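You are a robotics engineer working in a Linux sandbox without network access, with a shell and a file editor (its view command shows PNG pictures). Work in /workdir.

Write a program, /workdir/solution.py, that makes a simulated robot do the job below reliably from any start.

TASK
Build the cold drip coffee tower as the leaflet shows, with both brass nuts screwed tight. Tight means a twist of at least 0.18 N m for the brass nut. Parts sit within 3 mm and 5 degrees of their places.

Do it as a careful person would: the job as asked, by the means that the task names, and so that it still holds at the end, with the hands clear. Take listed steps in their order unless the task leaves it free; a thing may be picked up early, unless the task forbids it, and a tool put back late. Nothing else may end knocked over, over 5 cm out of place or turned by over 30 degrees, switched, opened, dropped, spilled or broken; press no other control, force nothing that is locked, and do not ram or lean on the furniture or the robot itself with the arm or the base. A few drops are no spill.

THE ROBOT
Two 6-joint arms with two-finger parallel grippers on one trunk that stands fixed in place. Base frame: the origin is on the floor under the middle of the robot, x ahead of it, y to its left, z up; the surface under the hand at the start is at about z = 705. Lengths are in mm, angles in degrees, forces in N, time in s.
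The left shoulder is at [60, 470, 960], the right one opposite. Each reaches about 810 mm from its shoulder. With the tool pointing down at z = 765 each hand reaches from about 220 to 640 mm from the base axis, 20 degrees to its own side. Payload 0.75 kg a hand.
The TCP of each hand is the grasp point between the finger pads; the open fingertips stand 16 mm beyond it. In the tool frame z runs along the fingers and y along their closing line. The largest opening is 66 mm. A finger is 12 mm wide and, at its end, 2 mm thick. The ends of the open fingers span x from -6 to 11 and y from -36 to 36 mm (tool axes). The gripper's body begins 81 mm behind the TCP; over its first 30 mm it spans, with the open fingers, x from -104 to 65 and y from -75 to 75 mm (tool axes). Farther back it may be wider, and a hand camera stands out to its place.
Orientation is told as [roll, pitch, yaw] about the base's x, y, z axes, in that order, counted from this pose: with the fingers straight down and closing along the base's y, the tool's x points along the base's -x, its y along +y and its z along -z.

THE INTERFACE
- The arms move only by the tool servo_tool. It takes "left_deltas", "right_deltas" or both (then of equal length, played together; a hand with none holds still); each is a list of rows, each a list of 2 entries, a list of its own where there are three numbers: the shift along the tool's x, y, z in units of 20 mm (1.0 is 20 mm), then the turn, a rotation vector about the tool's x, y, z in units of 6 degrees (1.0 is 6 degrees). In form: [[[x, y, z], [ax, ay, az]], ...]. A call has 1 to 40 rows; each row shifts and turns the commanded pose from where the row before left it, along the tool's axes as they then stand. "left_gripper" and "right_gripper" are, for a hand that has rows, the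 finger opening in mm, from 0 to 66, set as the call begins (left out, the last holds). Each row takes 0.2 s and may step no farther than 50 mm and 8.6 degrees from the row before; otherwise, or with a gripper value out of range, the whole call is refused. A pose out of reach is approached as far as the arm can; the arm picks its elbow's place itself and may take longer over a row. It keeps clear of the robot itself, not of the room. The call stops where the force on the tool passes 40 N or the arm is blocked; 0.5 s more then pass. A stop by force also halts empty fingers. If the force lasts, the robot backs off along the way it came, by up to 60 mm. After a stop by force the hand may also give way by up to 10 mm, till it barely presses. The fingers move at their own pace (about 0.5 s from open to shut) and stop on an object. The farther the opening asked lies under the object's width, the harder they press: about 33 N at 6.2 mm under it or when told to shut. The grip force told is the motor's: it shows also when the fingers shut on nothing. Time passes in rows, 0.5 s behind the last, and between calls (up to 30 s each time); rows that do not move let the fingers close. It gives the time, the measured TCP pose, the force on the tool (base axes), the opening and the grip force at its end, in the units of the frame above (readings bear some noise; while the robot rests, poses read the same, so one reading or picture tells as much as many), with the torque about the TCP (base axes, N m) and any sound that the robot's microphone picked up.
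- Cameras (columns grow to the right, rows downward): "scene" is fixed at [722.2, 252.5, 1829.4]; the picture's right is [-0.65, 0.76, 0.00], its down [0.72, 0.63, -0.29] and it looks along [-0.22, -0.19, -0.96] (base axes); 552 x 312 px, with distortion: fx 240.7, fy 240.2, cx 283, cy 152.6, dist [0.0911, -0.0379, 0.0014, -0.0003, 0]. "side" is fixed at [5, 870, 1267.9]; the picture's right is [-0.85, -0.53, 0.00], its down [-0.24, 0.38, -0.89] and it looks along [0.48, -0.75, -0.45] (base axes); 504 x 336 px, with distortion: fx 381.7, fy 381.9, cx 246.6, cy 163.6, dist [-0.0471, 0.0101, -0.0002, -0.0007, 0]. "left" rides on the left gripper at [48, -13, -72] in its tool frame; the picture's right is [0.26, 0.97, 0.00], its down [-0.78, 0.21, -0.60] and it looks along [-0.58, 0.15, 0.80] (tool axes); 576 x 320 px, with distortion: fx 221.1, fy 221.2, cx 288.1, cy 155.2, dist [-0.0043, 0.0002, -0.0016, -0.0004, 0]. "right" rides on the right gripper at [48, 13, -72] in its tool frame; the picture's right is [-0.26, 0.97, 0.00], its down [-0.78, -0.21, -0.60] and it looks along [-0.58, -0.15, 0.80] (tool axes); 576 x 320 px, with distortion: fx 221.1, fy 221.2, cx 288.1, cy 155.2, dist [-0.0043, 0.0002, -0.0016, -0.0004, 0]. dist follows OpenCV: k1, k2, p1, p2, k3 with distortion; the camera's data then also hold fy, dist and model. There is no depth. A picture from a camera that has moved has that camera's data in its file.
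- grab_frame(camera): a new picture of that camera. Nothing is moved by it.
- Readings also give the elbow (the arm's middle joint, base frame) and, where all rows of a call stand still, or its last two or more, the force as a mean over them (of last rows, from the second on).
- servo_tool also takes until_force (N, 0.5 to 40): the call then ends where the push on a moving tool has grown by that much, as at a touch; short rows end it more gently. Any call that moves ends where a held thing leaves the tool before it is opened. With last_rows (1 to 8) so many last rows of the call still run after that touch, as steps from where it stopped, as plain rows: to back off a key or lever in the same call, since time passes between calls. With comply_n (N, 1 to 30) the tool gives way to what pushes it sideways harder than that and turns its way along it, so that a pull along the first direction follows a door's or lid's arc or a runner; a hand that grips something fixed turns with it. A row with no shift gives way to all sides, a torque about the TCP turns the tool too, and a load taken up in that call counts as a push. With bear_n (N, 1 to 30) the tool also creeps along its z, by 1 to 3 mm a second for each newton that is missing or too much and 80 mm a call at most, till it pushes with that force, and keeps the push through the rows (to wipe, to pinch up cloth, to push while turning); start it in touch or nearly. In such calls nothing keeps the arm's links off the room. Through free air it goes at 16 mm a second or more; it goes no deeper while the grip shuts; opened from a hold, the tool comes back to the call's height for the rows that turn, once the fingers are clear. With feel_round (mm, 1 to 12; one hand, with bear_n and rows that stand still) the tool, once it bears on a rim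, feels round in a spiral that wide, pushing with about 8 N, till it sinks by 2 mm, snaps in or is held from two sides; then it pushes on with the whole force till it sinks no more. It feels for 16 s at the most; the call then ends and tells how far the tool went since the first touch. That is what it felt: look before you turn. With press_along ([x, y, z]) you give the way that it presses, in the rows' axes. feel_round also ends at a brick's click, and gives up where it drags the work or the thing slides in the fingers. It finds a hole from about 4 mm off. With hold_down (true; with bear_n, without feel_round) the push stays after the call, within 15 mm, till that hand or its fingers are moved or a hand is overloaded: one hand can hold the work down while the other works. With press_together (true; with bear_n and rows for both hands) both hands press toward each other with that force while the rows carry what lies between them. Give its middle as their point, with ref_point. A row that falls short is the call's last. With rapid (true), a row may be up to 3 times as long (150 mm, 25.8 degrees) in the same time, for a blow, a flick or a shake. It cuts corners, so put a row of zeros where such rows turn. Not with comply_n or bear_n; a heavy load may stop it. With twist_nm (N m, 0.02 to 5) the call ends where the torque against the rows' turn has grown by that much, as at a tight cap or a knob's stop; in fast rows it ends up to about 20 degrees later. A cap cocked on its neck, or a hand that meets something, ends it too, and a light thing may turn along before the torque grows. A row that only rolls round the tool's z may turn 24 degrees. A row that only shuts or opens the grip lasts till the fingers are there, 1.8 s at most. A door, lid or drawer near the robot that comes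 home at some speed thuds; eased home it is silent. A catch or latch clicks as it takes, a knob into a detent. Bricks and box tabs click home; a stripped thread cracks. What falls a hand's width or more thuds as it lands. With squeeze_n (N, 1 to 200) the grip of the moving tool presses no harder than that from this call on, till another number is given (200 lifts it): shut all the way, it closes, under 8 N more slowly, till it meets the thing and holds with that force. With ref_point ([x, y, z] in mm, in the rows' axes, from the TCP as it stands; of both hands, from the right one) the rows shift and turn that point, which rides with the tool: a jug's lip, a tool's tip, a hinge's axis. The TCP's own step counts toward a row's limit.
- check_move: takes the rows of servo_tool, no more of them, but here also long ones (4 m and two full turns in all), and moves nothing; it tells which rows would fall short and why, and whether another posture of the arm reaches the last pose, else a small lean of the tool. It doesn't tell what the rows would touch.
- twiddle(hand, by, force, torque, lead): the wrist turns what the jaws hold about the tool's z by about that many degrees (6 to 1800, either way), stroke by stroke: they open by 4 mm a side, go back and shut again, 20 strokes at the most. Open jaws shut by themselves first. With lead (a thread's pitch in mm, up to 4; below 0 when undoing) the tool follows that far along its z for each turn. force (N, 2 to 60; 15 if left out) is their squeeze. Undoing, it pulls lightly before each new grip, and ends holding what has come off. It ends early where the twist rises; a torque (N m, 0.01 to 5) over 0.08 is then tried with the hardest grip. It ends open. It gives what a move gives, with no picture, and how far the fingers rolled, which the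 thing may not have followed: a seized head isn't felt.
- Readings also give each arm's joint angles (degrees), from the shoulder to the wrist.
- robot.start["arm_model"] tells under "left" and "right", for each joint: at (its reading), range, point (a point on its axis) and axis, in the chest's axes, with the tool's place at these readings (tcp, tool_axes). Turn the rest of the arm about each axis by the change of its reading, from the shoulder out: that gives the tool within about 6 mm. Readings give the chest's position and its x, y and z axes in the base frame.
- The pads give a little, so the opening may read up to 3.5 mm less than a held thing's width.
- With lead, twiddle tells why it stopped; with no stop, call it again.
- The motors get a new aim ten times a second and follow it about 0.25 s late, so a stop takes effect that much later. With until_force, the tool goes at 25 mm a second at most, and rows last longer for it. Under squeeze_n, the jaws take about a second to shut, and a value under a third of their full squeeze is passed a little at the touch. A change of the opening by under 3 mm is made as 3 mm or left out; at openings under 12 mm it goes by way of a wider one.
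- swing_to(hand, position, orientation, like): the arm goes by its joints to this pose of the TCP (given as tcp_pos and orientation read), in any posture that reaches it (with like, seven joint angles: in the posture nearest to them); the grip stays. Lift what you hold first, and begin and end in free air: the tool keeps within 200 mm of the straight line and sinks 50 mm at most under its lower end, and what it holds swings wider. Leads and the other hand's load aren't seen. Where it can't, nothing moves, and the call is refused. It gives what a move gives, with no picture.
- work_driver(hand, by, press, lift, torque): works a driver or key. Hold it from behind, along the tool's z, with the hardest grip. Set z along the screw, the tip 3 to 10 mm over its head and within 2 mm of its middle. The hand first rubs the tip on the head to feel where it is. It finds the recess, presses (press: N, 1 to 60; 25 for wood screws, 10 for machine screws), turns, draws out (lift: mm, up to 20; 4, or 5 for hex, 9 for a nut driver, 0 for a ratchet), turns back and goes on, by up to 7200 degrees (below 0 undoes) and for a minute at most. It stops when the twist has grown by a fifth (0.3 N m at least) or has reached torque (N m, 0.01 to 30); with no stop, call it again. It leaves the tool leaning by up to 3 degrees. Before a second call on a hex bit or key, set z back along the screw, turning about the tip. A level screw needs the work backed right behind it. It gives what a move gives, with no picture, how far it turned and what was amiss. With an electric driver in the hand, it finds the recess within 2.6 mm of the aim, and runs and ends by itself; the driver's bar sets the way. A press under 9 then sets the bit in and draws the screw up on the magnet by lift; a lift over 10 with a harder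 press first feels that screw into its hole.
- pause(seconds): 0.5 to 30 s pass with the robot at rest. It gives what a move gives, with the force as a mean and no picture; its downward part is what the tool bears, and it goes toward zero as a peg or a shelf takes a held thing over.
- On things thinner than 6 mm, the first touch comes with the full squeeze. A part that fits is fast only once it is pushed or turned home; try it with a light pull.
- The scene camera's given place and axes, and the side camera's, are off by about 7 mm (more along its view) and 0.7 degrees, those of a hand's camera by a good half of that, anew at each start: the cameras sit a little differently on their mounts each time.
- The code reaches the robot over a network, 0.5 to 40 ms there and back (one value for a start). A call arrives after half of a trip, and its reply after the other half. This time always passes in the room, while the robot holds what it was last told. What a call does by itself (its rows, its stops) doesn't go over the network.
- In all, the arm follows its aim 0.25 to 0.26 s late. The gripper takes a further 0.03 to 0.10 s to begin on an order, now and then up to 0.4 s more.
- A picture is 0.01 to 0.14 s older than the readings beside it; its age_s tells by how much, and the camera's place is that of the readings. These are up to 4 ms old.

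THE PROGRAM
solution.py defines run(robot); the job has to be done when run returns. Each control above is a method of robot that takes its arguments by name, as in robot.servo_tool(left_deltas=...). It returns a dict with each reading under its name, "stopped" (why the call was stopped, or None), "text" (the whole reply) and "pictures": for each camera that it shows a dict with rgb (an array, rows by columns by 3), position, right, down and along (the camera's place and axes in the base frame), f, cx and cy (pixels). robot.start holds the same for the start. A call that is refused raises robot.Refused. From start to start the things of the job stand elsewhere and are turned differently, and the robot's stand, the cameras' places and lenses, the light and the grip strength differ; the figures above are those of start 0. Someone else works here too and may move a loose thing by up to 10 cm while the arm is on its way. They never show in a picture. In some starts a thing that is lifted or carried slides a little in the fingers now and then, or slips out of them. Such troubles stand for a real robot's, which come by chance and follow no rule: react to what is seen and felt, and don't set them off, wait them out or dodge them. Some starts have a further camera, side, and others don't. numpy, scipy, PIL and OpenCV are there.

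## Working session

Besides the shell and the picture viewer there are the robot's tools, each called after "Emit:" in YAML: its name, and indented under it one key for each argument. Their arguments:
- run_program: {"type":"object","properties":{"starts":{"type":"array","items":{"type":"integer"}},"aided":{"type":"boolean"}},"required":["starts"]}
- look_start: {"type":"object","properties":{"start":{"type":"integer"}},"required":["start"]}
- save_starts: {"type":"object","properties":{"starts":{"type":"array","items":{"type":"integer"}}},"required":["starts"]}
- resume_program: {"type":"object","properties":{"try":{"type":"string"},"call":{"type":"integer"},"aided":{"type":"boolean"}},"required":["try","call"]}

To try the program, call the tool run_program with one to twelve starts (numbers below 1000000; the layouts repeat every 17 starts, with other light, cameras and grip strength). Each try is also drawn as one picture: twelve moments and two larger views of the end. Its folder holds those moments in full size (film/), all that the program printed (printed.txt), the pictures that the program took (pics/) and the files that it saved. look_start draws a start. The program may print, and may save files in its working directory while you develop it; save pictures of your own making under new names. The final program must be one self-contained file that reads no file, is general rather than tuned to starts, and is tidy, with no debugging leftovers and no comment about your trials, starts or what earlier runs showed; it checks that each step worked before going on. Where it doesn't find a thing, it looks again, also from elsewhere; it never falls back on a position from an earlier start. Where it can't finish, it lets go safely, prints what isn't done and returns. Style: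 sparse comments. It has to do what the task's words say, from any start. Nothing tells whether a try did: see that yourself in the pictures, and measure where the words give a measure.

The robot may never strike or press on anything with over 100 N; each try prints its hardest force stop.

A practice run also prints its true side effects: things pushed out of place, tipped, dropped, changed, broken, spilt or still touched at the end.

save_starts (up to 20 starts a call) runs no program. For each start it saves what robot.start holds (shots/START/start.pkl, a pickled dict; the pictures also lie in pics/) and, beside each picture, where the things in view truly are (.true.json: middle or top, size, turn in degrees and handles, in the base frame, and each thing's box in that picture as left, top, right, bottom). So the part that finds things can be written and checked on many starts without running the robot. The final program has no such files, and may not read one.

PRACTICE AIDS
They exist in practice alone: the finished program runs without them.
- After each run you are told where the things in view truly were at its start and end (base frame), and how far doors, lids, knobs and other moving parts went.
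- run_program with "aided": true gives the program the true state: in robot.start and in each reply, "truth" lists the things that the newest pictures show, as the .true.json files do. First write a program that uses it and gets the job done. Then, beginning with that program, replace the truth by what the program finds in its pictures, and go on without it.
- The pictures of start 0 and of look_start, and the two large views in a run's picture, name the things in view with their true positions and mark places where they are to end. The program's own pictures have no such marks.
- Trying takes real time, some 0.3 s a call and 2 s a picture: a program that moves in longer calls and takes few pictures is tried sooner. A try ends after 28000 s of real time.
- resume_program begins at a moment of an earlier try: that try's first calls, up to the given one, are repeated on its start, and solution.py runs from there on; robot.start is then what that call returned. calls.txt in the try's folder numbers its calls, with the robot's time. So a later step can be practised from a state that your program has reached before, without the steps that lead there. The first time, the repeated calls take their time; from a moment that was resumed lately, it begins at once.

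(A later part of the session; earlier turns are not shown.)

```bash
cd /workdir && cat src/f_room.py src/g_cell.py src/h_grasp.py
```

```text
# ---------------------------------------------------------------- keeping clear

PINCH = np.array([3.0, 0.0, 9.0])


def carried(T, balls):
    return np.c_[apply(T, balls[:, :3]), balls[:, 3]]


def finger_balls():
    balls = []
    for z in (14, 10, 5, -1, -8, -16, -26, -37, -49, -61, -72):
        back = 16 - z
        r, wide = min(1.5 + 0.14 * back, 10), min(5.5 + 0.35 * back, 28 if z > -55 else 21)
        balls += [(3.5 - 0.04 * back + x, min(0.11 * back, 6) + r, z, r) for x in np.linspace(r - wide, wide - r, 3)]
    return np.array(balls)


FINGER = finger_balls()
PALM = np.vstack([filled(-18, 18, -77, 77, -99, -73, 9), filled(-39, 12, -17, 17, -135, -87, 12),
                  filled(-58, -36, -14, 14, -137, -115, 10),
                  carried(pose((-79, 0, -117), ry(rad(27))), filled(-23, 23, -23, 23, -13, 13, 9)),
                  [(-6, 0, z, 38) for z in (-160, -180, -200)]])
LENS = np.vstack([filled(41, 67, -12, 12, -94, -69, 9), filled(17, 45, -6, 6, -92, -81, 6)])


def hand_balls(opening, side):
    """The gripper in its tool frame, the fingers first."""
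    finger = FINGER + [0, opening / 2, 0, 0]
    return np.vstack([finger, finger * [1, -1, 1, 1], LENS - [0, 14 * side, 0, 0], PALM])


def hand_solids(arm):
    """The gripper as bodies that hide things."""
    boxes = [((-20, 20), (-78, 78), (-100, -72)), ((-104, 32), (-38, 38), (-200, -95)),
             ((17, 68), (-14 - 14 * arm.side, 14 - 14 * arm.side), (-95, -68))]
    pieces = finger_pieces(arm.opening) + [np.array(list(itertools.product(*box)), float) for box in boxes]
    return [Body("hand", arm.T, Hull(corners)) for corners in pieces]


def arm_balls(arm, q, hand):
    """The hand's balls and the arm's links in the room."""
    T, _, joints = arm.links(q)
    links = np.vstack([np.linspace(joints[3], joints[2], 9)[1:], np.linspace(joints[2], joints[1], 5)[1:3]])
    return np.vstack([carried(T, hand), np.c_[links, np.full(len(links), 42.0)]])


def gaps(balls, bodies, far=60.0):
    """The room between each ball and the bodies, up to far."""
    flat = balls.reshape(-1, 4)
    least = flat[:, 2] - TABLE
    for body in bodies:
        near = np.flatnonzero(((flat[:, :3] - body.middle) ** 2).sum(1) < (body.shape.radius + far + flat[:, 3]) ** 2)
        least[near] = np.minimum(least[near], body.shape.distance(apply(inverse(body.T), flat[near, :3])))
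    return np.minimum(least - flat[:, 3], far).reshape(balls.shape[:-1])


def apart(a, b):
    """The least gap between two sets of balls."""
    return (cdist(a[:, :3], b[:, :3]) - a[:, 3:] - b[:, 3]).min()


def block(kind, x0, x1, y0, y1, z0, z1, T=np.eye(4)):
    """A box to keep out of."""
    shape = Shape(plates=[((x1 - x0) / 2, (y1 - y0) / 2, 0, z1 - z0, [])])
    return Body(kind, T @ pose(((x0 + x1) / 2, (y0 + y1) / 2, z0)), shape)


class Clutter:
    """Whatever stands on the table besides the known things, carved out of the air by the pictures."""

    STEP = 10.0

    def __init__(self, views, things):
        plan, heights = PLAN[::4, ::4], TABLE + self.STEP * np.arange(32)
        cells = np.stack(np.broadcast_arrays(plan[..., :1], plan[..., 1:], heights), -1)
        clear, shown = np.zeros((2, *cells.shape[:3]))
        for view in views:
            tint = tones(cv2.GaussianBlur(view.smooth, (0, 0), 1.2)) - view.chain.wood
            known = np.uint8((abs(tint[..., 1:]) < [0.15, 0.2]).all(2) & (tint[..., 0] > -0.45))
            for body in things:
                view.paint(known, apply(body.T, body.shape.corners), 1)
            uv, depth = view.project(cells)
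            sees = view.sees(uv) & (depth > 60)
            u, v = uv[sees].round().astype(int).T
            shown += sees
            clear[sees] += cv2.dilate(known, np.ones((3, 3)))[v, u]
        solid = (clear <= 0.2 * shown) & (shown > 0) & (shown[..., :1] > 2)
        solid &= cells[..., 0] > min(b.middle[0] for b in things) + 30
        tops = np.uint8(np.cumprod(solid[..., 1:], axis=2).sum(2))
        for step, size in ((cv2.MORPH_OPEN, 3), (cv2.MORPH_CLOSE, 9), (cv2.MORPH_OPEN, 7)):
            tops = cv2.morphologyEx(tops, step, np.ones((size, size)))
        self.tops = tops  # DEV
        self.field = distance_transform_edt(np.arange(len(heights)) >= tops[..., None], self.STEP)
        self.corner, self.middle, self.radius = cells[0, 0, 0], cells.mean((0, 1, 2)), 2000

    def distance(self, points):
        at = (points - self.corner) / self.STEP
        inside = np.clip(at, 0, np.array(self.field.shape) - 1)
        return np.hypot(map_coordinates(self.field, inside.T, order=1), self.STEP * norm(at - inside, axis=1))


# ---------------------------------------------------------------- the two arms in the room

class Cell:
    """The arms, what is known of the room, and moves that keep clear of it."""

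    def __init__(self, robot):
        self.arms = []
        self.arms += [Arm(robot, name, self.arms) for name in ("left", "right")]
        self.things, self.fixtures = [], [block("platform", -250, 180, -560, 560, 600, 830)]
        self.views, self.lost = [], []

    def other(self, arm):
        return self.arms[arm is self.arms[0]]

    def obstacles(self, *leave):
        held = [arm.held for arm in self.arms]
        return [b for b in self.things + self.fixtures if b not in leave and b not in held]

    def outfit(self, arm):
        """The balls of the hand and of what it holds."""
        hand = hand_balls(arm.opening, arm.side)
        return hand if arm.held is None else np.vstack([hand, carried(arm.hold, arm.held.shape.balls())])

    def room(self, arm, postures, hand, bodies, both=True):
        """The least gap in each posture; to the other arm it counts 25 mm less."""
        balls = np.array([arm_balls(arm, q, hand) for q in postures])
        least = gaps(balls, bodies).min(1)
        if both:
            other = self.other(arm)
            theirs = arm_balls(other, other.q, self.outfit(other))[::2]
            for k, mine in enumerate(balls[:, ::2]):
                least[k] = min(least[k], apart(mine, theirs) - 25)
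        return least

    def route(self, arm, start, goal, margin=18.0):
        """Postures that lead to the goal through free air."""
        hand, bodies = self.outfit(arm), self.obstacles()
        ends = self.room(arm, [start, goal], hand, bodies)
        lever = np.array([500, 500, 450, 200, 220, 110.0])

        def free(a, b):
            qs = np.linspace(a, b, int(norm((b - a) * lever) / 14) + 2)
            need = np.minimum.reduce([np.full(len(qs), margin)] +
                                     [gap - 1.5 + 0.08 * norm((qs - q) * lever, axis=1) for q, gap in zip((start, goal), ends)])
            return (self.room(arm, qs, hand, bodies) >= need).all()

        if free(start, goal):
            return [goal]
        nodes = []
        for q, up, back in itertools.product((start, goal), (0, 40, 90, 160, 240), (0, 50, 120)):
            T = arm.fk(q)
            inward = unit((arm.shoulder - T[:3, 3]) * [1, 1, 0])
            nodes += [arm.ik(shifted(T, up * EZ + back * way)) for way in (inward, -T[:3, 2] * [1, 1, 0])[:1 + (back > 0)]]
        for share in DICE.uniform(0, 1, 50):
            nodes.append(start + (goal - start) * share + rad([0, -20, 5, 0, 0, 0]) + DICE.normal(size=6) * rad(14))
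        nodes = [q for q in nodes if q is not None and arm.slack(q) > 0]
        nodes = np.array([start, goal] + [q for q, gap in zip(nodes, self.room(arm, nodes, hand, bodies)) if gap > margin])
        costs, known = norm((nodes[:, None] - nodes) * lever, axis=2) + 40, set()
        costs[0, 1] = costs[1, 0] = np.inf
        for _ in range(400):
            before = dijkstra(costs, indices=0, return_predecessors=True)[1]
            if before[1] < 0:
                break
            path = [1]
            while path[0]:
                path.insert(0, before[path[0]])
            for edge in zip(path, path[1:]):
                if edge not in known and not free(*nodes[list(edge)]):
                    costs[edge] = costs[edge[::-1]] = np.inf
                    break
                known.add(edge)
            else:
                return list(nodes[path[1:]])
        raise Trouble(f"the {arm.name} arm finds no free way")

    def raised(self, arm, q):
        """The posture lifted till the hand and its load clear all that may stand on the table."""
        T, balls = arm.fk(q), self.outfit(arm)
        up = TABLE + 125 - (apply(T, balls[:, :3])[:, 2] - balls[:, 3]).min()
        high = arm.ik(shifted(T, up * EZ))
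        usable = up > 15 and high is not None and arm.slack(high) > 0
        return high if usable and self.room(arm, [high], balls, self.obstacles())[0] > 18 else q

    def travel(self, arm, goal):
        if arm.astray():
            say("    astray")  # DEV
            arm.anchor()
        stops = [arm.q, goal]
        if norm((arm.fk(goal) - arm.T)[:2, 3]) > 110:
            stops[1:1] = [self.raised(arm, q) for q in stops]
        arm.follow([q for a, b in zip(stops, stops[1:]) if (a != b).any() for q in self.route(arm, a, b)] or [goal])

    def park(self, arm):
        goal = arm.ik(arm.hand_pose(*PARK))
        if abs(goal - arm.q).max() > rad(5):
            self.travel(arm, goal)
            arm.anchor()

    def survey(self):
        """Looks over the table with both hands and calibrates the arms on those pictures."""
        for arm in self.arms:
            arm.anchor()
            if arm.T[2, 3] < 1000:
                arm.line(shifted(arm.T, (1010 - arm.T[2, 3]) * EZ), 25)
            arm.follow([arm.ik(arm.hand_pose(*PARK))])
        for arm in self.arms:
            for place in SURVEY:
                arm.follow([arm.ik(arm.hand_pose(*place))], rest=2)
                self.views.append(arm.look())
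            arm.follow([arm.ik(arm.hand_pose(*PARK))])
        counts = calibrate(self.arms, self.views)
        for arm in self.arms:
            arm.anchor()
            arm.wood = wood_tone([view for view in self.views if view.chain is arm])
        return counts

    def overview(self):
        """New pictures of the whole table."""
        views = []
        for arm in self.arms:
            if arm.held is None:
                self.park(self.other(arm))
                arm.grip(OPEN, 1)
                for place in SURVEY:
                    views += self.look_from(arm, [arm.ik(shifted(arm.hand_pose(*place), up * EZ)) for up in (-20, 30, 80)])
        return views

    def look_from(self, arm, postures):
        """A picture from the first of these postures that can be reached, if any."""
        for q in postures:
            if q is not None and arm.slack(q) > 0 and self.room(arm, [q], self.outfit(arm), self.obstacles())[0] > 25:
                try:
                    route = self.route(arm, arm.q, q)
                except Trouble:
                    continue
                arm.follow(route, rest=2)
                return [arm.look()]
        return []

    def look_at(self, point):
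        """Pictures of a place from four sides, taken by the nearer free hand."""
        arm = min((arm for arm in self.arms if arm.held is None), key=lambda arm: norm(arm.shoulder - point))
        if self.other(arm).held is None:
            self.park(self.other(arm))
        arm.grip(OPEN, 1)
        views, home = [], np.arctan2(*(arm.shoulder - point)[1::-1])
        for azimuth in home + rad([-90, 0, 90, 180]):
            aside = list(itertools.product(rad([0, -35, 35]), rad([58, 75, 42])))
            posts = [(abs(aside[k][0]) + abs(aside[k][1] - 1) + distance / 200 + 0.3 * abs(q - arm.q).sum() + abs(q[3]) / 2, q)
                     for distance in (260, 330)
                     for q, k, gap in viewpoints(self, arm, point, [heading_to(azimuth + a, e) for a, e in aside], distance)
                     if gap > 30]
            views += self.look_from(arm, [q for _, q in sorted(posts, key=lambda p: p[0])[:3]])
        for view in views:
            view.hidden = hand_solids(self.other(arm))
        return views

    def seek(self, kinds, views, plan=PLAN):
        """Finds things of these kinds and looks closer at those in doubt."""
        found = find(kinds, views, self.things, plan)
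        sure, doubtful = [b for b in found if b.merit > SURE], [b for b in found if b.merit <= SURE]
        say("  seek", [(b.kind, b.middle.round(), round(deg(b.tilt)), round(b.merit, 2)) for b in found if len(kinds) < 5 or b.merit < 1.5])  # DEV
        self.things += sure
        try:
            for body in doubtful:
                views += self.look_at(body.middle)
            if doubtful:
                doubtful = find([b.kind for b in doubtful], views, self.things, plan)
                say("  again", [(b.kind, b.middle.round(), round(deg(b.tilt)), round(b.merit, 2)) for b in doubtful])  # DEV
        finally:
            self.things = [b for b in self.things if b not in sure]
        return sure + [b for b in doubtful if b.merit > LIKELY]

    def take_stock(self, kinds):
        """Finds all the things and what else stands in the way."""
        for attempt in range(3):
            missing = list((collections.Counter(kinds) - collections.Counter(b.kind for b in self.things)).elements())
            if set(missing) <= {"board"} and attempt:
                break
            if attempt == 2:
                raise Trouble("not found: " + ", ".join(missing))
            self.views += self.overview() if attempt else []
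            found = self.seek(missing, self.views)
            self.things += found
        self.fixtures.append(Body("clutter", np.eye(4), Clutter(self.views, self.things)))
        for body in self.things:
            if body.kind in SOCKETS and body.tilt < rad(8):
                self.fixtures.append(Body("socket", body.T, SOCKETS[body.kind]))
        self.views = [next(view for view in self.views if view.chain is arm) for arm in self.arms]

    def find_again(self, part):
        """Looks for a part near where it was last, then over the whole table."""
        self.things.remove(part)
        try:
            place = np.r_[part.middle[:2], TABLE + 30]
            i, j = np.unravel_index(norm(PLAN - place[:2], axis=2).argmin(), PLAN.shape[:2])
            n = int((150 + part.shape.radius) / PITCH)
            views = self.look_at(place)
            found = views and self.seek([part.kind], views, PLAN[max(i - n, 0):i + n, max(j - n, 0):j + n])
            keep(views, found or [], self.things)  # DEV
            found = found or self.seek([part.kind], views + self.overview())
        finally:
            self.things.append(part)
        if not found:
            raise Trouble(f"the {part.kind} is nowhere to be seen")
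        part.T = found[0].T


# ---------------------------------------------------------------- choosing grasps and viewpoints

# kind: pinch height, width there, best lean, squeeze
GRIPS = {"jar": (46, 57, 35, 18), "strainer": (15, 58, 30, 15), "cup": (48, 54, 35, 18), "filter": (52, 8, 35, 18),
         "spreader": (14, 54, 30, 15), "sleeve": (60, 18, 40, 22), "nut": (12, 29, 20, 22), "tank": (56, 57, 35, 18),
         "valve": (90, 14, 35, 18), "lid": (14, 57, 30, 15), "shelf": (9, 54, 10, 30)}


def grasp(height, heading, lean, along=0.0):
    """The tool's pose in a part's frame."""
    R = rz(heading) @ ry(np.pi - lean)
    return pose([along, 0, height] - R @ PINCH, R)


def styles(kind):
    """The grasps of a kind at heading zero, each with its cost, and the headings."""
    height, _, best, _ = GRIPS[kind]
    if kind == "shelf":
        return [(grasp(height, 0, rad(lean), along), 0.06 * abs(lean - best) + 0.05 * abs(along))
                for lean in range(0, 51, 5) for along in range(-80, 81, 10)], rad([0, 180])
    return [(grasp(height, 0, rad(lean)), 0.1 * abs(lean - best) + 3 * (lean < 0))
            for lean in (-35, -20, 0, 10, 20, 28, 35, 42, 50, 60, 75, 90)], rad(np.arange(0, 360, 15))


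def opening_for(kind):
    return min(OPEN, GRIPS[kind][1] + 22)


def ease(cell, arm, poses, opening, bodies, own=None):
    """How comfortably the arm stands in each pose, in millimetres of room; the fingers may come closer."""
    postures = [arm.ik(T) for T in poses]
    slack = np.array([-1 if q is None else arm.slack(q) for q in postures])
    result, good = np.full(len(poses), -99.0), np.flatnonzero(slack > 0)
    if len(good):
        hand = hand_balls(opening, arm.side)
        balls = np.array([arm_balls(arm, postures[k], hand) for k in good])
        room, n = gaps(balls, bodies, 30), 2 * len(FINGER)
        if own is not None:
            room[:, n:] = np.minimum(room[:, n:], gaps(balls[:, n:], [own], 30))
        tips = np.r_[FINGER[:, 2], FINGER[:, 2]] > -10
        room[:, :n] += np.where(tips, 7, 3)
        result[good] = np.minimum(room.min(1), 8 + deg(slack[good])) + 0.1 * np.minimum(room[:, n:].min(1), 30) - 3
    return result


def viewpoints(cell, arm, target, directions, distance):
    """Postures in which the hand camera sees the target, each with its direction's number and its room."""
    ray = unit(arm.mount[:3, :3] @ [0, -0.33, 1])
    poses = []
    for direction, turn in itertools.product(directions, rad(np.arange(0, 360, 30))):
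        R = rot(direction * turn) @ turn_onto(ray, -direction)
        poses.append(pose(target + direction * distance - R @ arm.mount[:3, 3], R))
    postures = [(q, k // 12) for k, q in enumerate(map(arm.ik, poses)) if q is not None and arm.slack(q) > rad(3)]
    if not postures:
        return []
    room = cell.room(arm, [q for q, _ in postures], cell.outfit(arm), cell.obstacles())
    return [(q, k, gap) for (q, k), gap in zip(postures, room)]


def heading_to(azimuth, elevation):
    return np.array([np.cos(azimuth) * np.cos(elevation), np.sin(azimuth) * np.cos(elevation), np.sin(elevation)])
```

```bash
cd /workdir && cat src/k_hands.py && sed -n 1,235p src/m_tower.py
```

```text
# ---------------------------------------------------------------- picking and setting down

HOVER = pose((12, 0, -65))


class Hands(Cell):
    """Picks things up and lets them go."""

    def comfort(self, arm, part, poses, grasps, turns, hover=False):
        """For each grasp, the best turn about the part's axis and the ease with the part at all these poses."""
        tools = [spin(a) @ G for G in grasps for a in turns]
        stations = [(T, np.eye(4)) for T in poses] + [(poses[0], HOVER)] * hover
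        bodies, least = self.obstacles(part), np.full(len(tools), 14.0)
        for T, back in stations:
            live = np.flatnonzero(least > -8)
            least[live] = np.minimum(least[live], ease(self, arm, [T @ tools[k] @ back for k in live],
                                                       opening_for(part.kind), bodies, Body(part.kind, T)))
        outward = unit((poses[0][:3, 3] - arm.shoulder) * [1, 1, 0])
        least = (least + [0.8 * (poses[0] @ G)[:3, 0] @ -outward for G in tools]).reshape(len(grasps), -1)
        return turns[least.argmax(1)], least.max(1)

    def plan(self, part, goals, arms=None):
        """The best way to take a part to the goal poses: merit, arm, grasp and the part's turn at the goal."""
        options, turns = styles(part.kind)
        grasps, costs = [G for G, _ in options], np.array([cost for _, cost in options])
        plans = []
        for arm in arms or self.arms:
            here, first = self.comfort(arm, part, [part.T, shifted(part.T, 45 * EZ)], grasps, turns, hover=True)
            live = np.flatnonzero(first > -8)
            if len(live):
                there, second = self.comfort(arm, part, goals, [grasps[k] for k in live], turns)
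                worst = np.minimum(first[live], second)
                k = np.argmax(worst + 3 * np.minimum(worst - 4, 0) + 0.15 * (first[live] + second) - costs[live])
                plans.append((worst[k], arm, spin(here[live[k]]) @ grasps[live[k]], there[k] - here[live[k]]))
        return max(plans, key=lambda p: p[0], default=(-99, None, None, None))

    def refit(self, part, view):
        """Places a resting part anew by one picture; tells whether it is still about there."""
        before = part.T
        loose = part.tilt > rad(2)
        axes = part.T[:3, :3]
        fit([freedom([part], (3, 3, 1.2), (0, 0, 0)),
             freedom([part], (0, 0, 0), (3 if loose else 0.5,) * 2 + (1.5 * (part.kind == "shelf"),), axes)],
            [view], self.things, 14, [view])
        say("    refit", part.kind, part.middle - apply(before, part.shape.middle), round(part.score, 2), part.seen)  # DEV
        keep([view], [part], self.things)  # DEV
        if part.score < 0.35:
            part.T = before
        return part.score >= 0.35

    def pick(self, arm, part, G, lift=45.0):
        _, width, _, squeeze = GRIPS[part.kind]
        arm.grip(opening_for(part.kind), 1)
        self.travel(arm, arm.reach(part.T @ G @ HOVER))
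        arm.send([], 1)
        arm.learn(part.T @ G @ HOVER)
        self.lost.append(part)
        if not self.refit(part, arm.look()):
            raise Trouble(f"the {part.kind} is not where it was")
        T = part.T @ G
        x = difference(arm.T, T @ HOVER)
        if norm(x[:3]) > 30 or norm(x[3:]) > rad(15):
            raise Trouble(f"the hand is not over the {part.kind}")
        arm.glide(T)
        for _ in range(2):
            if norm(arm.learn(T)) < 2:
                break
            arm.line(T @ pose((0, 0, -14)))
            arm.line(T, 6, T @ pose((0, 0, -14)))
        say("    at grasp", difference(arm.T, T)[:3])  # DEV
        arm.grip(0, 8, squeeze_n=squeeze)
        say("    opening", arm.opening)  # DEV
        if abs(arm.opening + 1.2 - width) > 3:
            raise Trouble(f"the fingers missed the {part.kind}")
        arm.held, arm.hold = part, inverse(arm.T) @ part.T
        self.lost.remove(part)
        arm.line(shifted(arm.T, lift * EZ), 8)

    def release(self, arm):
        part = arm.held
        part.T = arm.T @ arm.hold
        arm.grip(opening_for(part.kind), 3)
        arm.held = None

    def post(self, arm, points, postures, distance=160.0):
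        """Sends the other arm to watch these points from the side; gives it, or None if there is no room."""
        watcher, target = self.other(arm), points.mean(0)
        sample = next(v for v in self.views if v.chain is watcher)
        own = unit((arm.camera(arm.told)[:3, 3] - target) * [1, 1, 0])
        directions = [heading_to(a, e) for a in rad(np.arange(0, 360, 20)) for e in rad([14, 28, 45])]
        screens = [b for b in self.things if b is not arm.held] + hand_solids(arm)
        theirs = np.vstack([arm_balls(arm, q, self.outfit(arm))[::2] for q in postures])
        for distance in (distance, distance + 50):
            posts = []
            clear = [~np.any([b.blocks(points, target + d * distance) for b in screens], axis=0) for d in directions]
            for q, k, gap in viewpoints(self, watcher, target, directions, distance):
                gap = min(gap, apart(arm_balls(watcher, q, self.outfit(watcher))[::2], theirs) - 25) if gap > 5 else gap
                if gap > 5:
                    seen = (clear[k] & sample.sees(sample.project(points, watcher.fk(q) @ watcher.mount)[0])).mean()
                    posts.append((30 * seen + 12 * abs(np.cross(own, directions[k])[2]) + 0.4 * min(gap, 25)
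                                  - 10 * abs(directions[k][2] - 0.35) - abs(q[3]) - 0.5 * abs(q[5]), q))
            for _, q in sorted(posts, key=lambda p: -p[0])[:3]:
                try:
                    route = self.route(watcher, watcher.q, q)
                except Trouble:
                    continue
                watcher.grip(OPEN, 1)
                watcher.follow(route, rest=2)
                return watcher
        return None


# ---------------------------------------------------------------- building the tower

Slot = collections.namedtuple("Slot", "kind x z gates")

# Where each part's foot sits on the base, and the openings (receiver, height on it) that it has to pass.
RODS = [("base", 223)]
STACK = [Slot("jar", 0, 21, [("base", 25)]),
         Slot("strainer", 0, 76, [("jar", 62)]),
         Slot("shelf", 0, 105, RODS),
         Slot("cup", 0, 99, [("shelf", 10)]),
         Slot("filter", 0, 118.5, [("cup", 64)]),
         Slot("spreader", 0, 157, [("filter", 66), ("cup", 64)]),
         Slot("sleeve", ROD, 115, RODS),
         Slot("sleeve", -ROD, 115, RODS),
         Slot("shelf", 0, 199, RODS),
         Slot("nut", ROD, 216, RODS),
         Slot("nut", -ROD, 216, RODS),
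         Slot("tank", 0, 195, [("shelf", 10)]),
         Slot("valve", 0, 190, [("tank", 17)]),
         Slot("lid", 0, 263.3, [("valve", 100), ("tank", 74)])]
NUT_SEAT, STROKE, TWIST = 209.0, rad(300), 0.27


class Builder(Hands):
    """Stacks the parts on the base."""

    def __init__(self, robot):
        super().__init__(robot)
        self.tower, self.slots, self.watcher = [], [], None
        self.turn, self.laid = 0.0, None

    def receiver(self, gate):
        return [b for b in self.tower if b.kind == gate[0]][-1]

    def mouth(self, slot, k, like=None):
        """The part's pose when its foot is level with a gate, turned as nearly like the given pose as fits."""
        R, gate = self.tower[0].T[:3, :3], slot.gates[k]
        if like is not None and slot.kind == "shelf":
            R = R @ rz(np.pi * (like[:3, 0] @ R[:, 0] < 0))
        elif like is not None:
            R = turn_onto(like[:3, 2], R[:, 2]) @ like[:3, :3]
        return pose(apply(self.receiver(gate).T, (slot.x, 0, gate[1])), R)

    def seat(self, slot, like=None):
        T = self.mouth(slot, -1, like)
        return T @ pose((0, 0, slot.z - (inverse(self.tower[0].T) @ T)[2, 3]))

    def above(self, slot, like=None):
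        receiver, height = self.receiver(slot.gates[0]), slot.gates[0][1]
        rim = 0 if receiver.kind == "base" else receiver.shape.height - height
        return shifted(self.mouth(slot, 0, like), (rim + 22) * EZ)

    def stations(self, slot):
        low, high = self.seat(slot), self.above(slot)
        return [shifted(low, (high - low)[:3, 3] * k) for k in np.linspace(0, 1, 2 + int((high - low)[2, 3] / 50))]

    def level(self):
        """Stands the tower's model upright on the table again and draws its parts toward their seats."""
        base = self.tower[0]
        level = pose(base.middle, turn_onto(base.T[:3, 2], EZ)) @ pose(-base.middle) @ base.T
        level[2, 3] = TABLE
        for part, slot in zip(self.tower[1:], self.slots):
            T = inverse(base.T) @ part.T
            R = rz(np.pi * (T[0, 0] < 0)) if part.kind == "shelf" else levelled(T)[:3, :3]
            part.T = level @ nudged(T, 0.4 * difference(pose((slot.x, 0, slot.z), R), T))
        base.T = level

    def measure(self, arm, part, loose):
        """Fits tower and part to new pictures, in the arm's own frame; tells whether both were found."""
        own = arm.look()
        views, tower, others = [own], self.tower, self.things
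        on_base = inverse(tower[0].T) @ part.T
        self.level()
        part.T = arm.T @ arm.hold if arm.held is part else tower[0].T @ on_base
        if self.watcher is not None:
            side = self.watcher.look()
            side.hidden = hand_solids(arm)
            fit([freedom(tower, (3, 3, 1.5), (0.3, 0.3, 1))], [side], others, 10, [side])
            seen_from = inverse(tower[0].T) @ side.T
            views.append(side)
        fit([freedom(tower, (2, 2, 1.5), (0.4, 0.4, 0.6))], [own], others, 14, [own])
        if self.watcher is not None:
            side.T = tower[0].T @ seen_from
        if arm.held is not part:
            part.T = tower[0].T @ on_base
        fit([loose(part)], views, others, 14, views)
        play = [freedom([b], (0.7, 0.7, 0.2), (0.4, 0.4, 0.4 * (b.kind == "shelf"))) for b in tower[1:]]
        fit([freedom(tower, (1.5, 1.5, 1), (0.3, 0.3, 0.4)), loose(part)] + play, views, others, 4, [own])
        found = sum(b.score * b.seen for b in tower) / (sum(b.seen for b in tower) + 1)
        if arm.held is part:
            arm.hold = inverse(arm.T) @ part.T
        say("    measured", round(found, 2), round(part.score, 2), part.seen, np.sqrt(np.diag(part.spread))[:3])  # DEV
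        keep(views, tower + [part], others)  # DEV
        return found > 0.45 and part.score > 0.35

    def gauge(self, arm):
        """Measures how the held part lies to the tower."""
        T = arm.T
        if not self.measure(arm, arm.held, lambda part: freedom([part], (2.5, 1.2, 2.5), (1.5, 4, 1.2), T[:3, :3],
                                                                apply(T, PINCH))):
            raise Trouble(f"the {arm.held.kind} or the tower is not to be seen")

    def thread(self, arm, slot, k):
        """Lowers the held part through a gate."""
        part = arm.held
        depth = min(7.0, (self.mouth(slot, k) - self.seat(slot))[2, 3] + 2)
        lever = ROD if part.kind == "shelf" else min(part.shape.tubes[0, 1], 12)

        def goal(height):
            return shifted(self.mouth(slot, k, arm.T @ arm.hold), height * EZ) @ inverse(arm.hold)

        def miss():
            self.gauge(arm)
            x = difference(part.T, self.mouth(slot, k, part.T))
            say("    off gate", x[:3], deg(x[3:]))  # DEV
            return x

        for attempt in range(8):
            for again in range(4 if k == 0 else 1):
                if k == 0:
                    arm.sink(goal(6))
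                else:
                    arm.line(goal(3), 6)
                x = miss()
                if norm(x[:2]) + ROD * abs(x[5]) < 0.8 + 0.25 * again and norm(x[3:5]) < rad(1.5 + 0.5 * again):
                    break
            arm.advance(-(x[2] + depth) * EZ)
            for radii in ((2, 3), (3, 4.5), ()):
                x = miss()
                if x[2] + lever * norm(x[3:5]) < -2.2:
                    return
                if radii:
                    say("    stir", radii)  # DEV
                    arm.stir(goal(-depth), radii)
            arm.line(shifted(arm.T, 7 * EZ), 5)
        raise Trouble(f"the {part.kind} does not go in")

    def lower(self, arm, slot):
        """Brings the held part down to its seat."""
        part = arm.held
        for attempt in range(6):
            x = difference(part.T, self.seat(slot, part.T))
            say("    off seat", x[:3], deg(x[3:]))  # DEV
            if x[2] < 1.5:
                return
            T = shifted(self.seat(slot, part.T), -0.8 * attempt * EZ) @ inverse(arm.hold)
            if attempt > 2:
                arm.stir(T, (2, 3))
            elif x[2] > 12:
                arm.line(T, 6)
            else:
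                arm.advance(-(x[2] + 0.5) * EZ)
            self.gauge(arm)
        raise Trouble(f"the {part.kind} does not come down to its seat")

    def bring(self, arm, slot):
        """Carries the held part over its slot and has the other hand watch."""
        part = arm.held
        self.travel(arm, arm.reach(self.above(slot) @ spin(self.turn) @ inverse(arm.hold)))
        part.T = arm.T @ arm.hold
        postures = [arm.q, arm.reach(self.seat(slot, part.T) @ inverse(arm.hold))]
        r = 6 if part.kind == "shelf" else part.shape.tubes[:, 1].max() + 2
        ring = [r * rz(a)[:, 0] + [x, 0, 0] for a in np.arange(6) * 1.05 for x in ((-ROD, ROD) if r == 6 else (0,))]
        points = np.vstack([apply(shifted(T, z * EZ), ring) for T, z in (
            (self.above(slot), 4), (self.above(slot), -20), (self.above(slot), -40), (self.seat(slot), 12),
            (self.above(slot), 0.5 * part.shape.height))])
        self.watcher = self.post(arm, points, postures, 200.0 if slot.kind == "shelf" else 160.0)
        self.gauge(arm)

    def dismiss(self):
        if self.watcher is not None:
            self.park(self.watcher)
        self.watcher = None

    def fetch(self, slot):
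        """Picks up a part for the slot; gives the arm."""
        loose = [b for b in self.things if b.kind == slot.kind and b not in self.tower]
        part, (merit, arm, G, self.turn) = max(((b, self.plan(b, self.stations(slot))) for b in loose),
                                               key=lambda p: p[1][0])
        say(f"  {slot.kind} plan", merit, arm and arm.name, part.middle, deg(part.tilt), arm and G[:3, 3], arm and deg(angle(G[:3, 2], -EZ)))  # DEV
        if merit < 0:
            raise Trouble(f"no grasp takes the {slot.kind} to the tower")
        self.park(self.other(arm))
        self.pick(arm, part, G)
        return arm

    def lay(self, slot):
        """Puts a part on its seat and lets it go."""
        arm = next((arm for arm in self.arms if arm.held is not None), None) or self.fetch(slot)
        part = arm.held
        self.bring(arm, slot)
        for k in range(len(slot.gates)):
            self.thread(arm, slot, k)
        self.lower(arm, slot)
        self.release(arm)
        self.laid = part
        arm.line(shifted(arm.T, 25 * EZ), 8, rest=2)
        part.T = self.seat(slot, part.T)
        found = self.measure(arm, part, lambda part: freedom([part], (1.5, 1.5, 1.5), (1.5, 1.5, 0.5)))
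        miss = difference(part.T, self.seat(slot, part.T))
        say("    placed", found, miss[:3], deg(miss[3:]))  # DEV
        self.dismiss()

    def install(self, slot):
        if self.laid is None:
            self.lay(slot)
        if slot.kind == "nut":
            self.screw(self.laid)
            slot = slot._replace(z=NUT_SEAT)
        self.tower.append(self.laid)
        self.slots.append(slot)
        self.laid = None
        self.level()

    # ------------------------------------------------------------ getting over troubles

    def resight(self):
        """Finds the tower again, wherever near it has been pushed."""
        base, parts = self.tower[0], self.tower + [self.laid] * (self.laid is not None)
        views = self.look_at(base.middle + 0.5 * max(b.middle[2] - TABLE for b in parts) * EZ)
        others = [b for b in self.obstacles(*parts) if b in self.things]
        on_base, start, trials = [inverse(base.T) @ b.T for b in parts], base.T, []

        def put(T):
            for body, local in zip(parts, on_base):
                body.T = T @ local

        for turn in rad(np.arange(-30, 31, 3)):
            put(start @ spin(turn))
            merit, offset = sweep(parts, views, others, lattice(114, 3))
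            trials.append((merit, shifted(base.T, offset)))
        put(max(trials, key=lambda t: t[0])[1])
        score = fit([freedom(parts, (4, 4, 1), (0.2, 0.2, 2))], views, others, 12)
```

```bash
cd /workdir && sed -n 236,460p src/m_tower.py && cat dev/rec.py dev/full.py
```

```text
        say("  resight", score, difference(base.T, start)[:3], deg(difference(base.T, start)[5]), [round(b.score, 2) for b in parts])  # DEV
        keep(views, parts, others)  # DEV
        if score < 0.4:
            put(start)
            raise Trouble("the tower is not to be seen")
        self.level()

    def back_off(self, arm):
        """Takes a hand away from whatever it touches; notes a part that has left it."""
        arm.anchor()
        part, slot = arm.held, STACK[min(len(self.slots), len(STACK) - 1)]
        if part is not None:
            arm.send([], 4)
            part.T = arm.T @ arm.hold
            if abs(arm.opening + 1.2 - GRIPS[part.kind][1]) > 5:
                say("  lost from the hand", part.kind, arm.opening, part.middle)  # DEV
                arm.held = None
                self.lost.append(part)
            elif norm((part.T - self.above(slot))[:2, 3]) < 30:
                arm.line(shifted(arm.T, max((self.above(slot) - part.T)[2, 3], 0) * EZ), 8)
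        if arm.held is None and abs(arm.ik(arm.hand_pose(*PARK)) - arm.q).max() > rad(5):
            arm.grip(min(OPEN, arm.opening + 22))
            away = shifted(arm.T @ pose((0, 0, -25)), 15 * EZ)
            if arm.ik(away) is not None:
                arm.line(away)

    def recover(self):
        """Frees the hands after a step has failed and looks how things stand."""
        self.watcher = None
        at_tower = any(norm((arm.T - self.tower[0].T)[:2, 3]) < 160 for arm in self.arms)
        for arm in self.arms:
            self.back_off(arm)
        if at_tower:
            self.resight()
        while self.lost:
            self.find_again(self.lost[-1])
            self.lost = [part for part in self.lost if part is not self.lost[-1]]

    def persist(self, step, *args):
        for attempt in range(6):
            try:
                if attempt:
                    self.recover()
                return step(*args)
            except Trouble as trouble:
                reason = trouble
                troubled(self, trouble)  # DEV
        raise reason

    def build(self):
        self.survey()
        self.take_stock(["board", "board", "base"] + [slot.kind for slot in STACK])
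        self.tower = [b for b in self.things if b.kind == "base"]
        self.level()
        checkpoint(self, "stock")  # DEV
        self.persist(self.draw_near)
        checkpoint(self, "near")  # DEV
        self.go_on()

    def go_on(self):
        for slot in STACK[len(self.slots):]:
            self.persist(self.install, slot)
            checkpoint(self, str(len(self.slots)))  # DEV
        for arm in self.arms:
            self.park(arm)

    # ------------------------------------------------------------ screwing the nuts

    def around(self, arm, nut, up=0.0):
        """The upright tool on the nut's axis, wound back for a stroke."""
        T = pose(nut.T[:3, 3] + (21.5 + up) * EZ, ry(np.pi))
        return T @ spin(-STROKE / 2 - arm.reach(T)[5])

    def way_left(self, arm, nut):
        """Looks how high the nut still stands over the shelf."""
        if not self.measure(arm, nut, lambda nut: freedom([nut], (0.5, 0.5, 1.2), (0.5, 0.5, 0))):
            raise Trouble("the nut is not to be seen on its rod")
        return (inverse(self.tower[0].T) @ nut.T)[2, 3] - NUT_SEAT

    def stroke(self, arm, running, careful):
        """One turn of the wrist with the nut gripped; tells whether the nut got tight in it."""
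        if not careful:
            running.append(arm.roll(STROKE, 2))
            return False
        twist, turned = 0.0, 0.0
        while turned < STROKE and twist < TWIST:
            step = min(rad(30 if twist < 0.05 else 15 if twist < TWIST - 0.1 else 7), STROKE - turned + rad(5))
            reading = arm.roll(step, 2)
            twist, turned = reading - np.median(running or [0.12]), turned + step
            say("      twist", deg(turned), reading, twist)  # DEV
            if twist >= TWIST:
                twist = (twist + arm.roll(rad(1), 3) - np.median(running or [0.12])) / 2
        return twist >= TWIST

    def screw(self, nut):
        """Runs a nut that sits on its rod down to the shelf and tightens it."""
        arm = min(self.arms, key=lambda arm: norm(arm.shoulder - nut.middle))
        self.park(self.other(arm))
        arm.grip(44, 1)
        self.travel(arm, arm.reach(self.around(arm, nut, 25)))
        running = []
        for stroke in range(12):
            left = self.way_left(arm, nut)
            off = difference(arm.T, self.around(arm, nut))[:3]
            say("    stroke", stroke, left, off)  # DEV
            if norm(off[:2]) > 3 or abs(off[2]) > 4:
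                arm.sink(self.around(arm, nut), 0.8)
                arm.relax()
            else:
                arm.send([shifted(arm.aim, -0.6 * off)])
            arm.grip(0, 6, squeeze_n=200)
            if abs(arm.opening - 28) > 2.5:
                raise Trouble("the fingers missed the nut")
            tight = self.stroke(arm, running, left < 3.5 or stroke > 3)
            if tight:
                arm.roll(-rad(2))
            arm.grip(44, 2)
            if tight:
                arm.line(shifted(arm.T, 20 * EZ))
                left = self.way_left(arm, nut)
                say("    tight at", left)  # DEV
                if left > 2.5:
                    raise Trouble("the nut jams above the shelf")
                return
            arm.roll(-STROKE / 2 - arm.q[5], 1)
        raise Trouble("the nut does not get tight")

    # ------------------------------------------------------------ drawing the base near

    def rod_grasp(self, arm, poses):
        """The best hold on the arm's own rod with the base at all these poses, and its ease."""
        base = self.tower[0]
        x = ROD * arm.side * np.sign(base.T[1, 0])
        grasps = [pose((x, 0, 0), base.T[:3, :3].T) @ grasp(height, rad(heading) * -arm.side, rad(lean))
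                  for height in (48, 65, 85) for heading in range(-30, 91, 15) for lean in (50, 58, 66)]
        least = np.full(len(grasps), 14.0)
        for T, back in [(T, np.eye(4)) for T in poses] + [(poses[0], pose((0, 0, -50))), (poses[-1], pose((0, 0, -35)))]:
            tools = [T @ G @ back for G in grasps]
            least = np.minimum(least, ease(self, arm, tools, 40, self.obstacles(base), Body("base", T)))
            hand = hand_balls(40, arm.side)
            across = [(apply(inverse(T) @ tool, hand[:, :3])[:, 0] * np.sign(x) - hand[:, 3]).min() for tool in tools]
            least = np.minimum(least, np.array(across) - 5)
        least -= np.array([0.03 * G[2, 3] + abs(G[0, 2]) - 2 for G in grasps])
        return grasps[least.argmax()], least.max()

    def site(self):
        """Where on the table both hands reach the tower best."""
        base = self.tower[0]
        boards = [b for b in self.things if b.kind == "board"]
        nearest = np.mean([b.middle[0] for b in boards]) - 135 if boards else base.middle[0] - 150
        balls, bodies = base.shape.balls(), self.obstacles(base)
        balls = balls[balls[:, 2] < 23] + [0, 0, 0.1, 0]
        goals = [pose((x, y, TABLE), base.T[:3, :3]) for x in max(nearest, 345) + np.arange(0, 100, 10)
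                 for y in base.T[1, 3] + np.arange(-80, 81, 10)]
        for T in sorted(goals, key=lambda T: T[0, 3] + 0.9 * abs(T[1, 3] + 15) + 0.1 * abs((T - base.T)[1, 3])):
            steps = [shifted(base.T, (T - base.T)[:3, 3] * k) for k in np.linspace(0, 1, 8)]
            room = [min(b.shape.distance(apply(inverse(b.T) @ S, balls[:, :3])).min() for b in bodies) - 6 for S in steps]
            if min(room) > min(room[0] - 1, 10):
                return T
        return base.T

    def sight_base(self, arms):
        base, views = self.tower[0], [arm.look() for arm in arms]
        for view, arm in zip(views, arms):
            view.hidden = hand_solids(self.other(arm))
        before = base.T
        score = fit([freedom(self.tower, (5, 5, 1), (0.2, 0.2, 2))], views, self.things, 16)
        say("    base", score, difference(base.T, before)[:3], deg(difference(base.T, before)[3:]))  # DEV
        keep(views, self.tower, self.things)  # DEV
        self.level()
        return score > 0.35

    def draw_near(self):
        """Slides the base by its rods to where both hands reach it."""
        base, goal = self.tower[0], self.site()
        say("  site", goal[:3, 3], "from", base.T[:3, 3])  # DEV
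        if norm((goal - base.T)[:3, 3]) < 15:
            return
        path = [shifted(base.T, (goal - base.T)[:3, 3] * k) for k in np.linspace(0, 1, 4)]
        holds = [self.rod_grasp(arm, path) for arm in self.arms]
        say("  rods", [(round(m, 1), G[:3, 3], G[:3, 2]) for G, m in holds])  # DEV
        if min(merit for _, merit in holds) < 0:
            raise Trouble("the base's rods are out of reach")
        for arm, (G, _) in zip(self.arms, holds):
            arm.grip(40, 1)
            self.travel(arm, arm.reach(base.T @ G @ pose((0, 0, -50))))
        if not self.sight_base(self.arms):
            raise Trouble("the base is not where it was")
        for arm, (G, _) in zip(self.arms, holds):
            arm.glide(base.T @ G)
            arm.grip(0, 7, squeeze_n=15)
            say("    opening", arm.opening)  # DEV
        if all(abs(arm.opening - 13) < 3 for arm in self.arms):
            way = (goal - base.T)[:3, 3]
            shares = np.linspace(0, 1, int(norm(way) / 7) + 2)
            starts = [arm.T for arm in self.arms]
            rows = {arm.name + "_deltas": arm.rows(arm.aims_through([shifted(T, way * k) for k in shares]))
                    for arm, T in zip(self.arms, starts)}
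            longest = max(map(len, rows.values())) + 1
            reply = self.arms[0].call("servo_tool", **{k: r + [STILL] * (longest - len(r)) for k, r in rows.items()})
            if reply["stopped"]:
                for arm in self.arms:
                    arm.anchor()
            base.T = shifted(base.T, np.mean([(arm.T - T)[:3, 3] for arm, T in zip(self.arms, starts)], 0) * [1, 1, 0])
            say("    dragged", reply["stopped"], base.T[:3, 3])  # DEV
        for arm in self.arms:
            arm.relax()
        for arm in self.arms:
            arm.grip(40)
            arm.line(arm.T @ pose((0, 0, -35)), rest=2)
        found = self.sight_base(self.arms)
        for arm in self.arms:
            self.park(arm)
        if not found or norm((goal - base.T)[:3, 3]) > 15:
            raise Trouble("the base did not come along")


import pickle, time as _time, traceback, os, io, glob
np.set_printoptions(precision=2, suppress=True, linewidth=220)
class Recorder:
    def __init__(s, robot, n=0):
        s.robot, s.start, s.Refused, s.n = robot, robot.start, robot.Refused, n
        s.f = open('log.pkl', 'wb'); pickle.dump(robot.start, s.f); s.last = robot.start; s.truth = robot.start.get('truth', []); s.t = robot.start['time']
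    def __getattr__(s, name):
        if name.startswith('__'): raise AttributeError(name)
        def f(**k):
            s.n += 1
            try: r = getattr(s.robot, name)(**k)
            except s.Refused as e:
                pickle.dump((name, k, str(e)), s.f); raise
            pickle.dump((name, k, {a:b for a,b in r.items() if a!='pictures'}), s.f); s.f.flush(); s.last = r
            if r.get('stopped'): print('  STOP', s.n, r['stopped'], '|', r['text'][-200:].replace('\n',' '), flush=True)
            elif any(w in r.get('text','').lower() for w in ('sound','heard','thud','click','crack')): print('  SOUND', s.n, [l for l in r['text'].split('\n') if any(w in l.lower() for w in ('sound','heard','thud','click','crack'))], flush=True)
            if 'truth' in r: s.truth = r['truth']
            if 'time' in r: s.t = r['time']
            return r
        return f
KIND={'amber jar':'jar','jar strainer':'strainer','grounds cup':'cup','stemmed filter':'filter','drip spreader':'spreader','water tank':'tank','needle valve':'valve','tank lid':'lid','tower shelf':'shelf','brass sleeve':'sleeve','brass nut':'nut','drip tower base':'base','glassware board':'board','tower parts board':'board'}
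def true_body(t):
    k=KIND[t['name']];return Body(k,pose([t['centre'][0],t['centre'][1],t['centre'][2]-t['size'][2]/2 if k!='board' else 705],rz(rad(t['yaw']))))
class _P(pickle.Pickler):
    def persistent_id(s,o):
        if isinstance(o,type) and globals().get(o.__name__) is o: return ('c',o.__name__)
        if isinstance(o,Recorder): return ('r',)
        if isinstance(o,Shape):
            for k,v in SHAPES.items():
                if v is o: return ('s',k)
class _U(pickle.Unpickler):
    def persistent_load(s,p):
        return globals().get(p[1]) if p[0]=='c' else s.robot if p[0]=='r' else SHAPES[p[1]]
def _get(v): return {k:x for k,x in v.__dict__.items() if k not in('smooth','ridges')}
def _set(v,d): v.__dict__.update(d);v.ridges=None;v.smooth=cv2.GaussianBlur(v.rgb.astype(np.float32),(0,0),0.5)
View.__getstate__=_get;View.__setstate__=_set
def dump(o,name):
    with open(name,'wb') as f:_P(f).dump(o)
def load(name,robot=None):
    with open(name,'rb') as f:
        u=_U(f);u.robot=robot;return u.load()
KEPT=[];ROBOT=[None]
def say(*a):
    print(f'{ROBOT[0].n:4d}' if ROBOT[0] else '',*[round(float(x),2) if isinstance(x,(float,np.floating)) else x for x in a],flush=True)
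def keep(views,bodies,others):
    if not ROBOT[0]: return
    vs=[copy.copy(v) for v in views]
    for v in vs: c=v.chain;v.chain=Chain.__new__(Chain);v.chain.__dict__.update({k:x for k,x in c.__dict__.items() if k not in('arms','robot','held')})
    dump((ROBOT[0].n,vs,[Body(b.kind,b.T) for b in bodies],[Body(b.kind,b.T,b.shape) for b in others if b not in bodies]),f'kept{ROBOT[0].n:04d}.pkl')
def troubled(cell,t):
    print(f'!! TROUBLE call {ROBOT[0].n} t {ROBOT[0].t:.0f}: {t} @',' > '.join(f.name for f in traceback.extract_tb(t.__traceback__)[1:]),flush=True)
    cell.n=ROBOT[0].n;dump(cell,f'ck_trouble{cell.n}.pkl')
def checkpoint(cell,name):
    cell.n=ROBOT[0].n;dump(cell,f'ck_{name}.pkl');print(f'== checkpoint {name} call {cell.n} t {ROBOT[0].t:.0f} cpu {_time.process_time():.0f}',flush=True)
def resume(robot,file):
    robot=ROBOT[0]=Recorder(robot);cell=load(glob.glob('/workdir/'+file)[0],robot);robot.n=getattr(cell,'n',0)
    for a in cell.arms: a.note(robot.start)
    for a in cell.arms: a.anchor()
    return cell
def seed(cell,TR):
    cell.things=[true_body(t) for t in TR]
    for b,t in zip(cell.things,TR):
        vs=sorted([v for v in cell.views if v.sees(v.project(b.middle[None])[0])[0]],key=lambda v:norm(v.T[:3,3]-b.middle))[:12]
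        for _ in(0,1):fit([freedom([b],(4,4,1.5 if t['tilt'] else .3),(10,10,1) if t['tilt'] else (.1,.1,1))],vs,cell.things)
    cell.tower=[b for b in cell.things if b.kind=='base'];cell.level()
def quiet(): print('\n'+' '*2000)
def run(robot):
    robot=ROBOT[0]=Recorder(robot);cell=Builder(robot)
    try: cell.build();print('DONE',robot.t)
    except Exception: traceback.print_exc()
    quiet()
```

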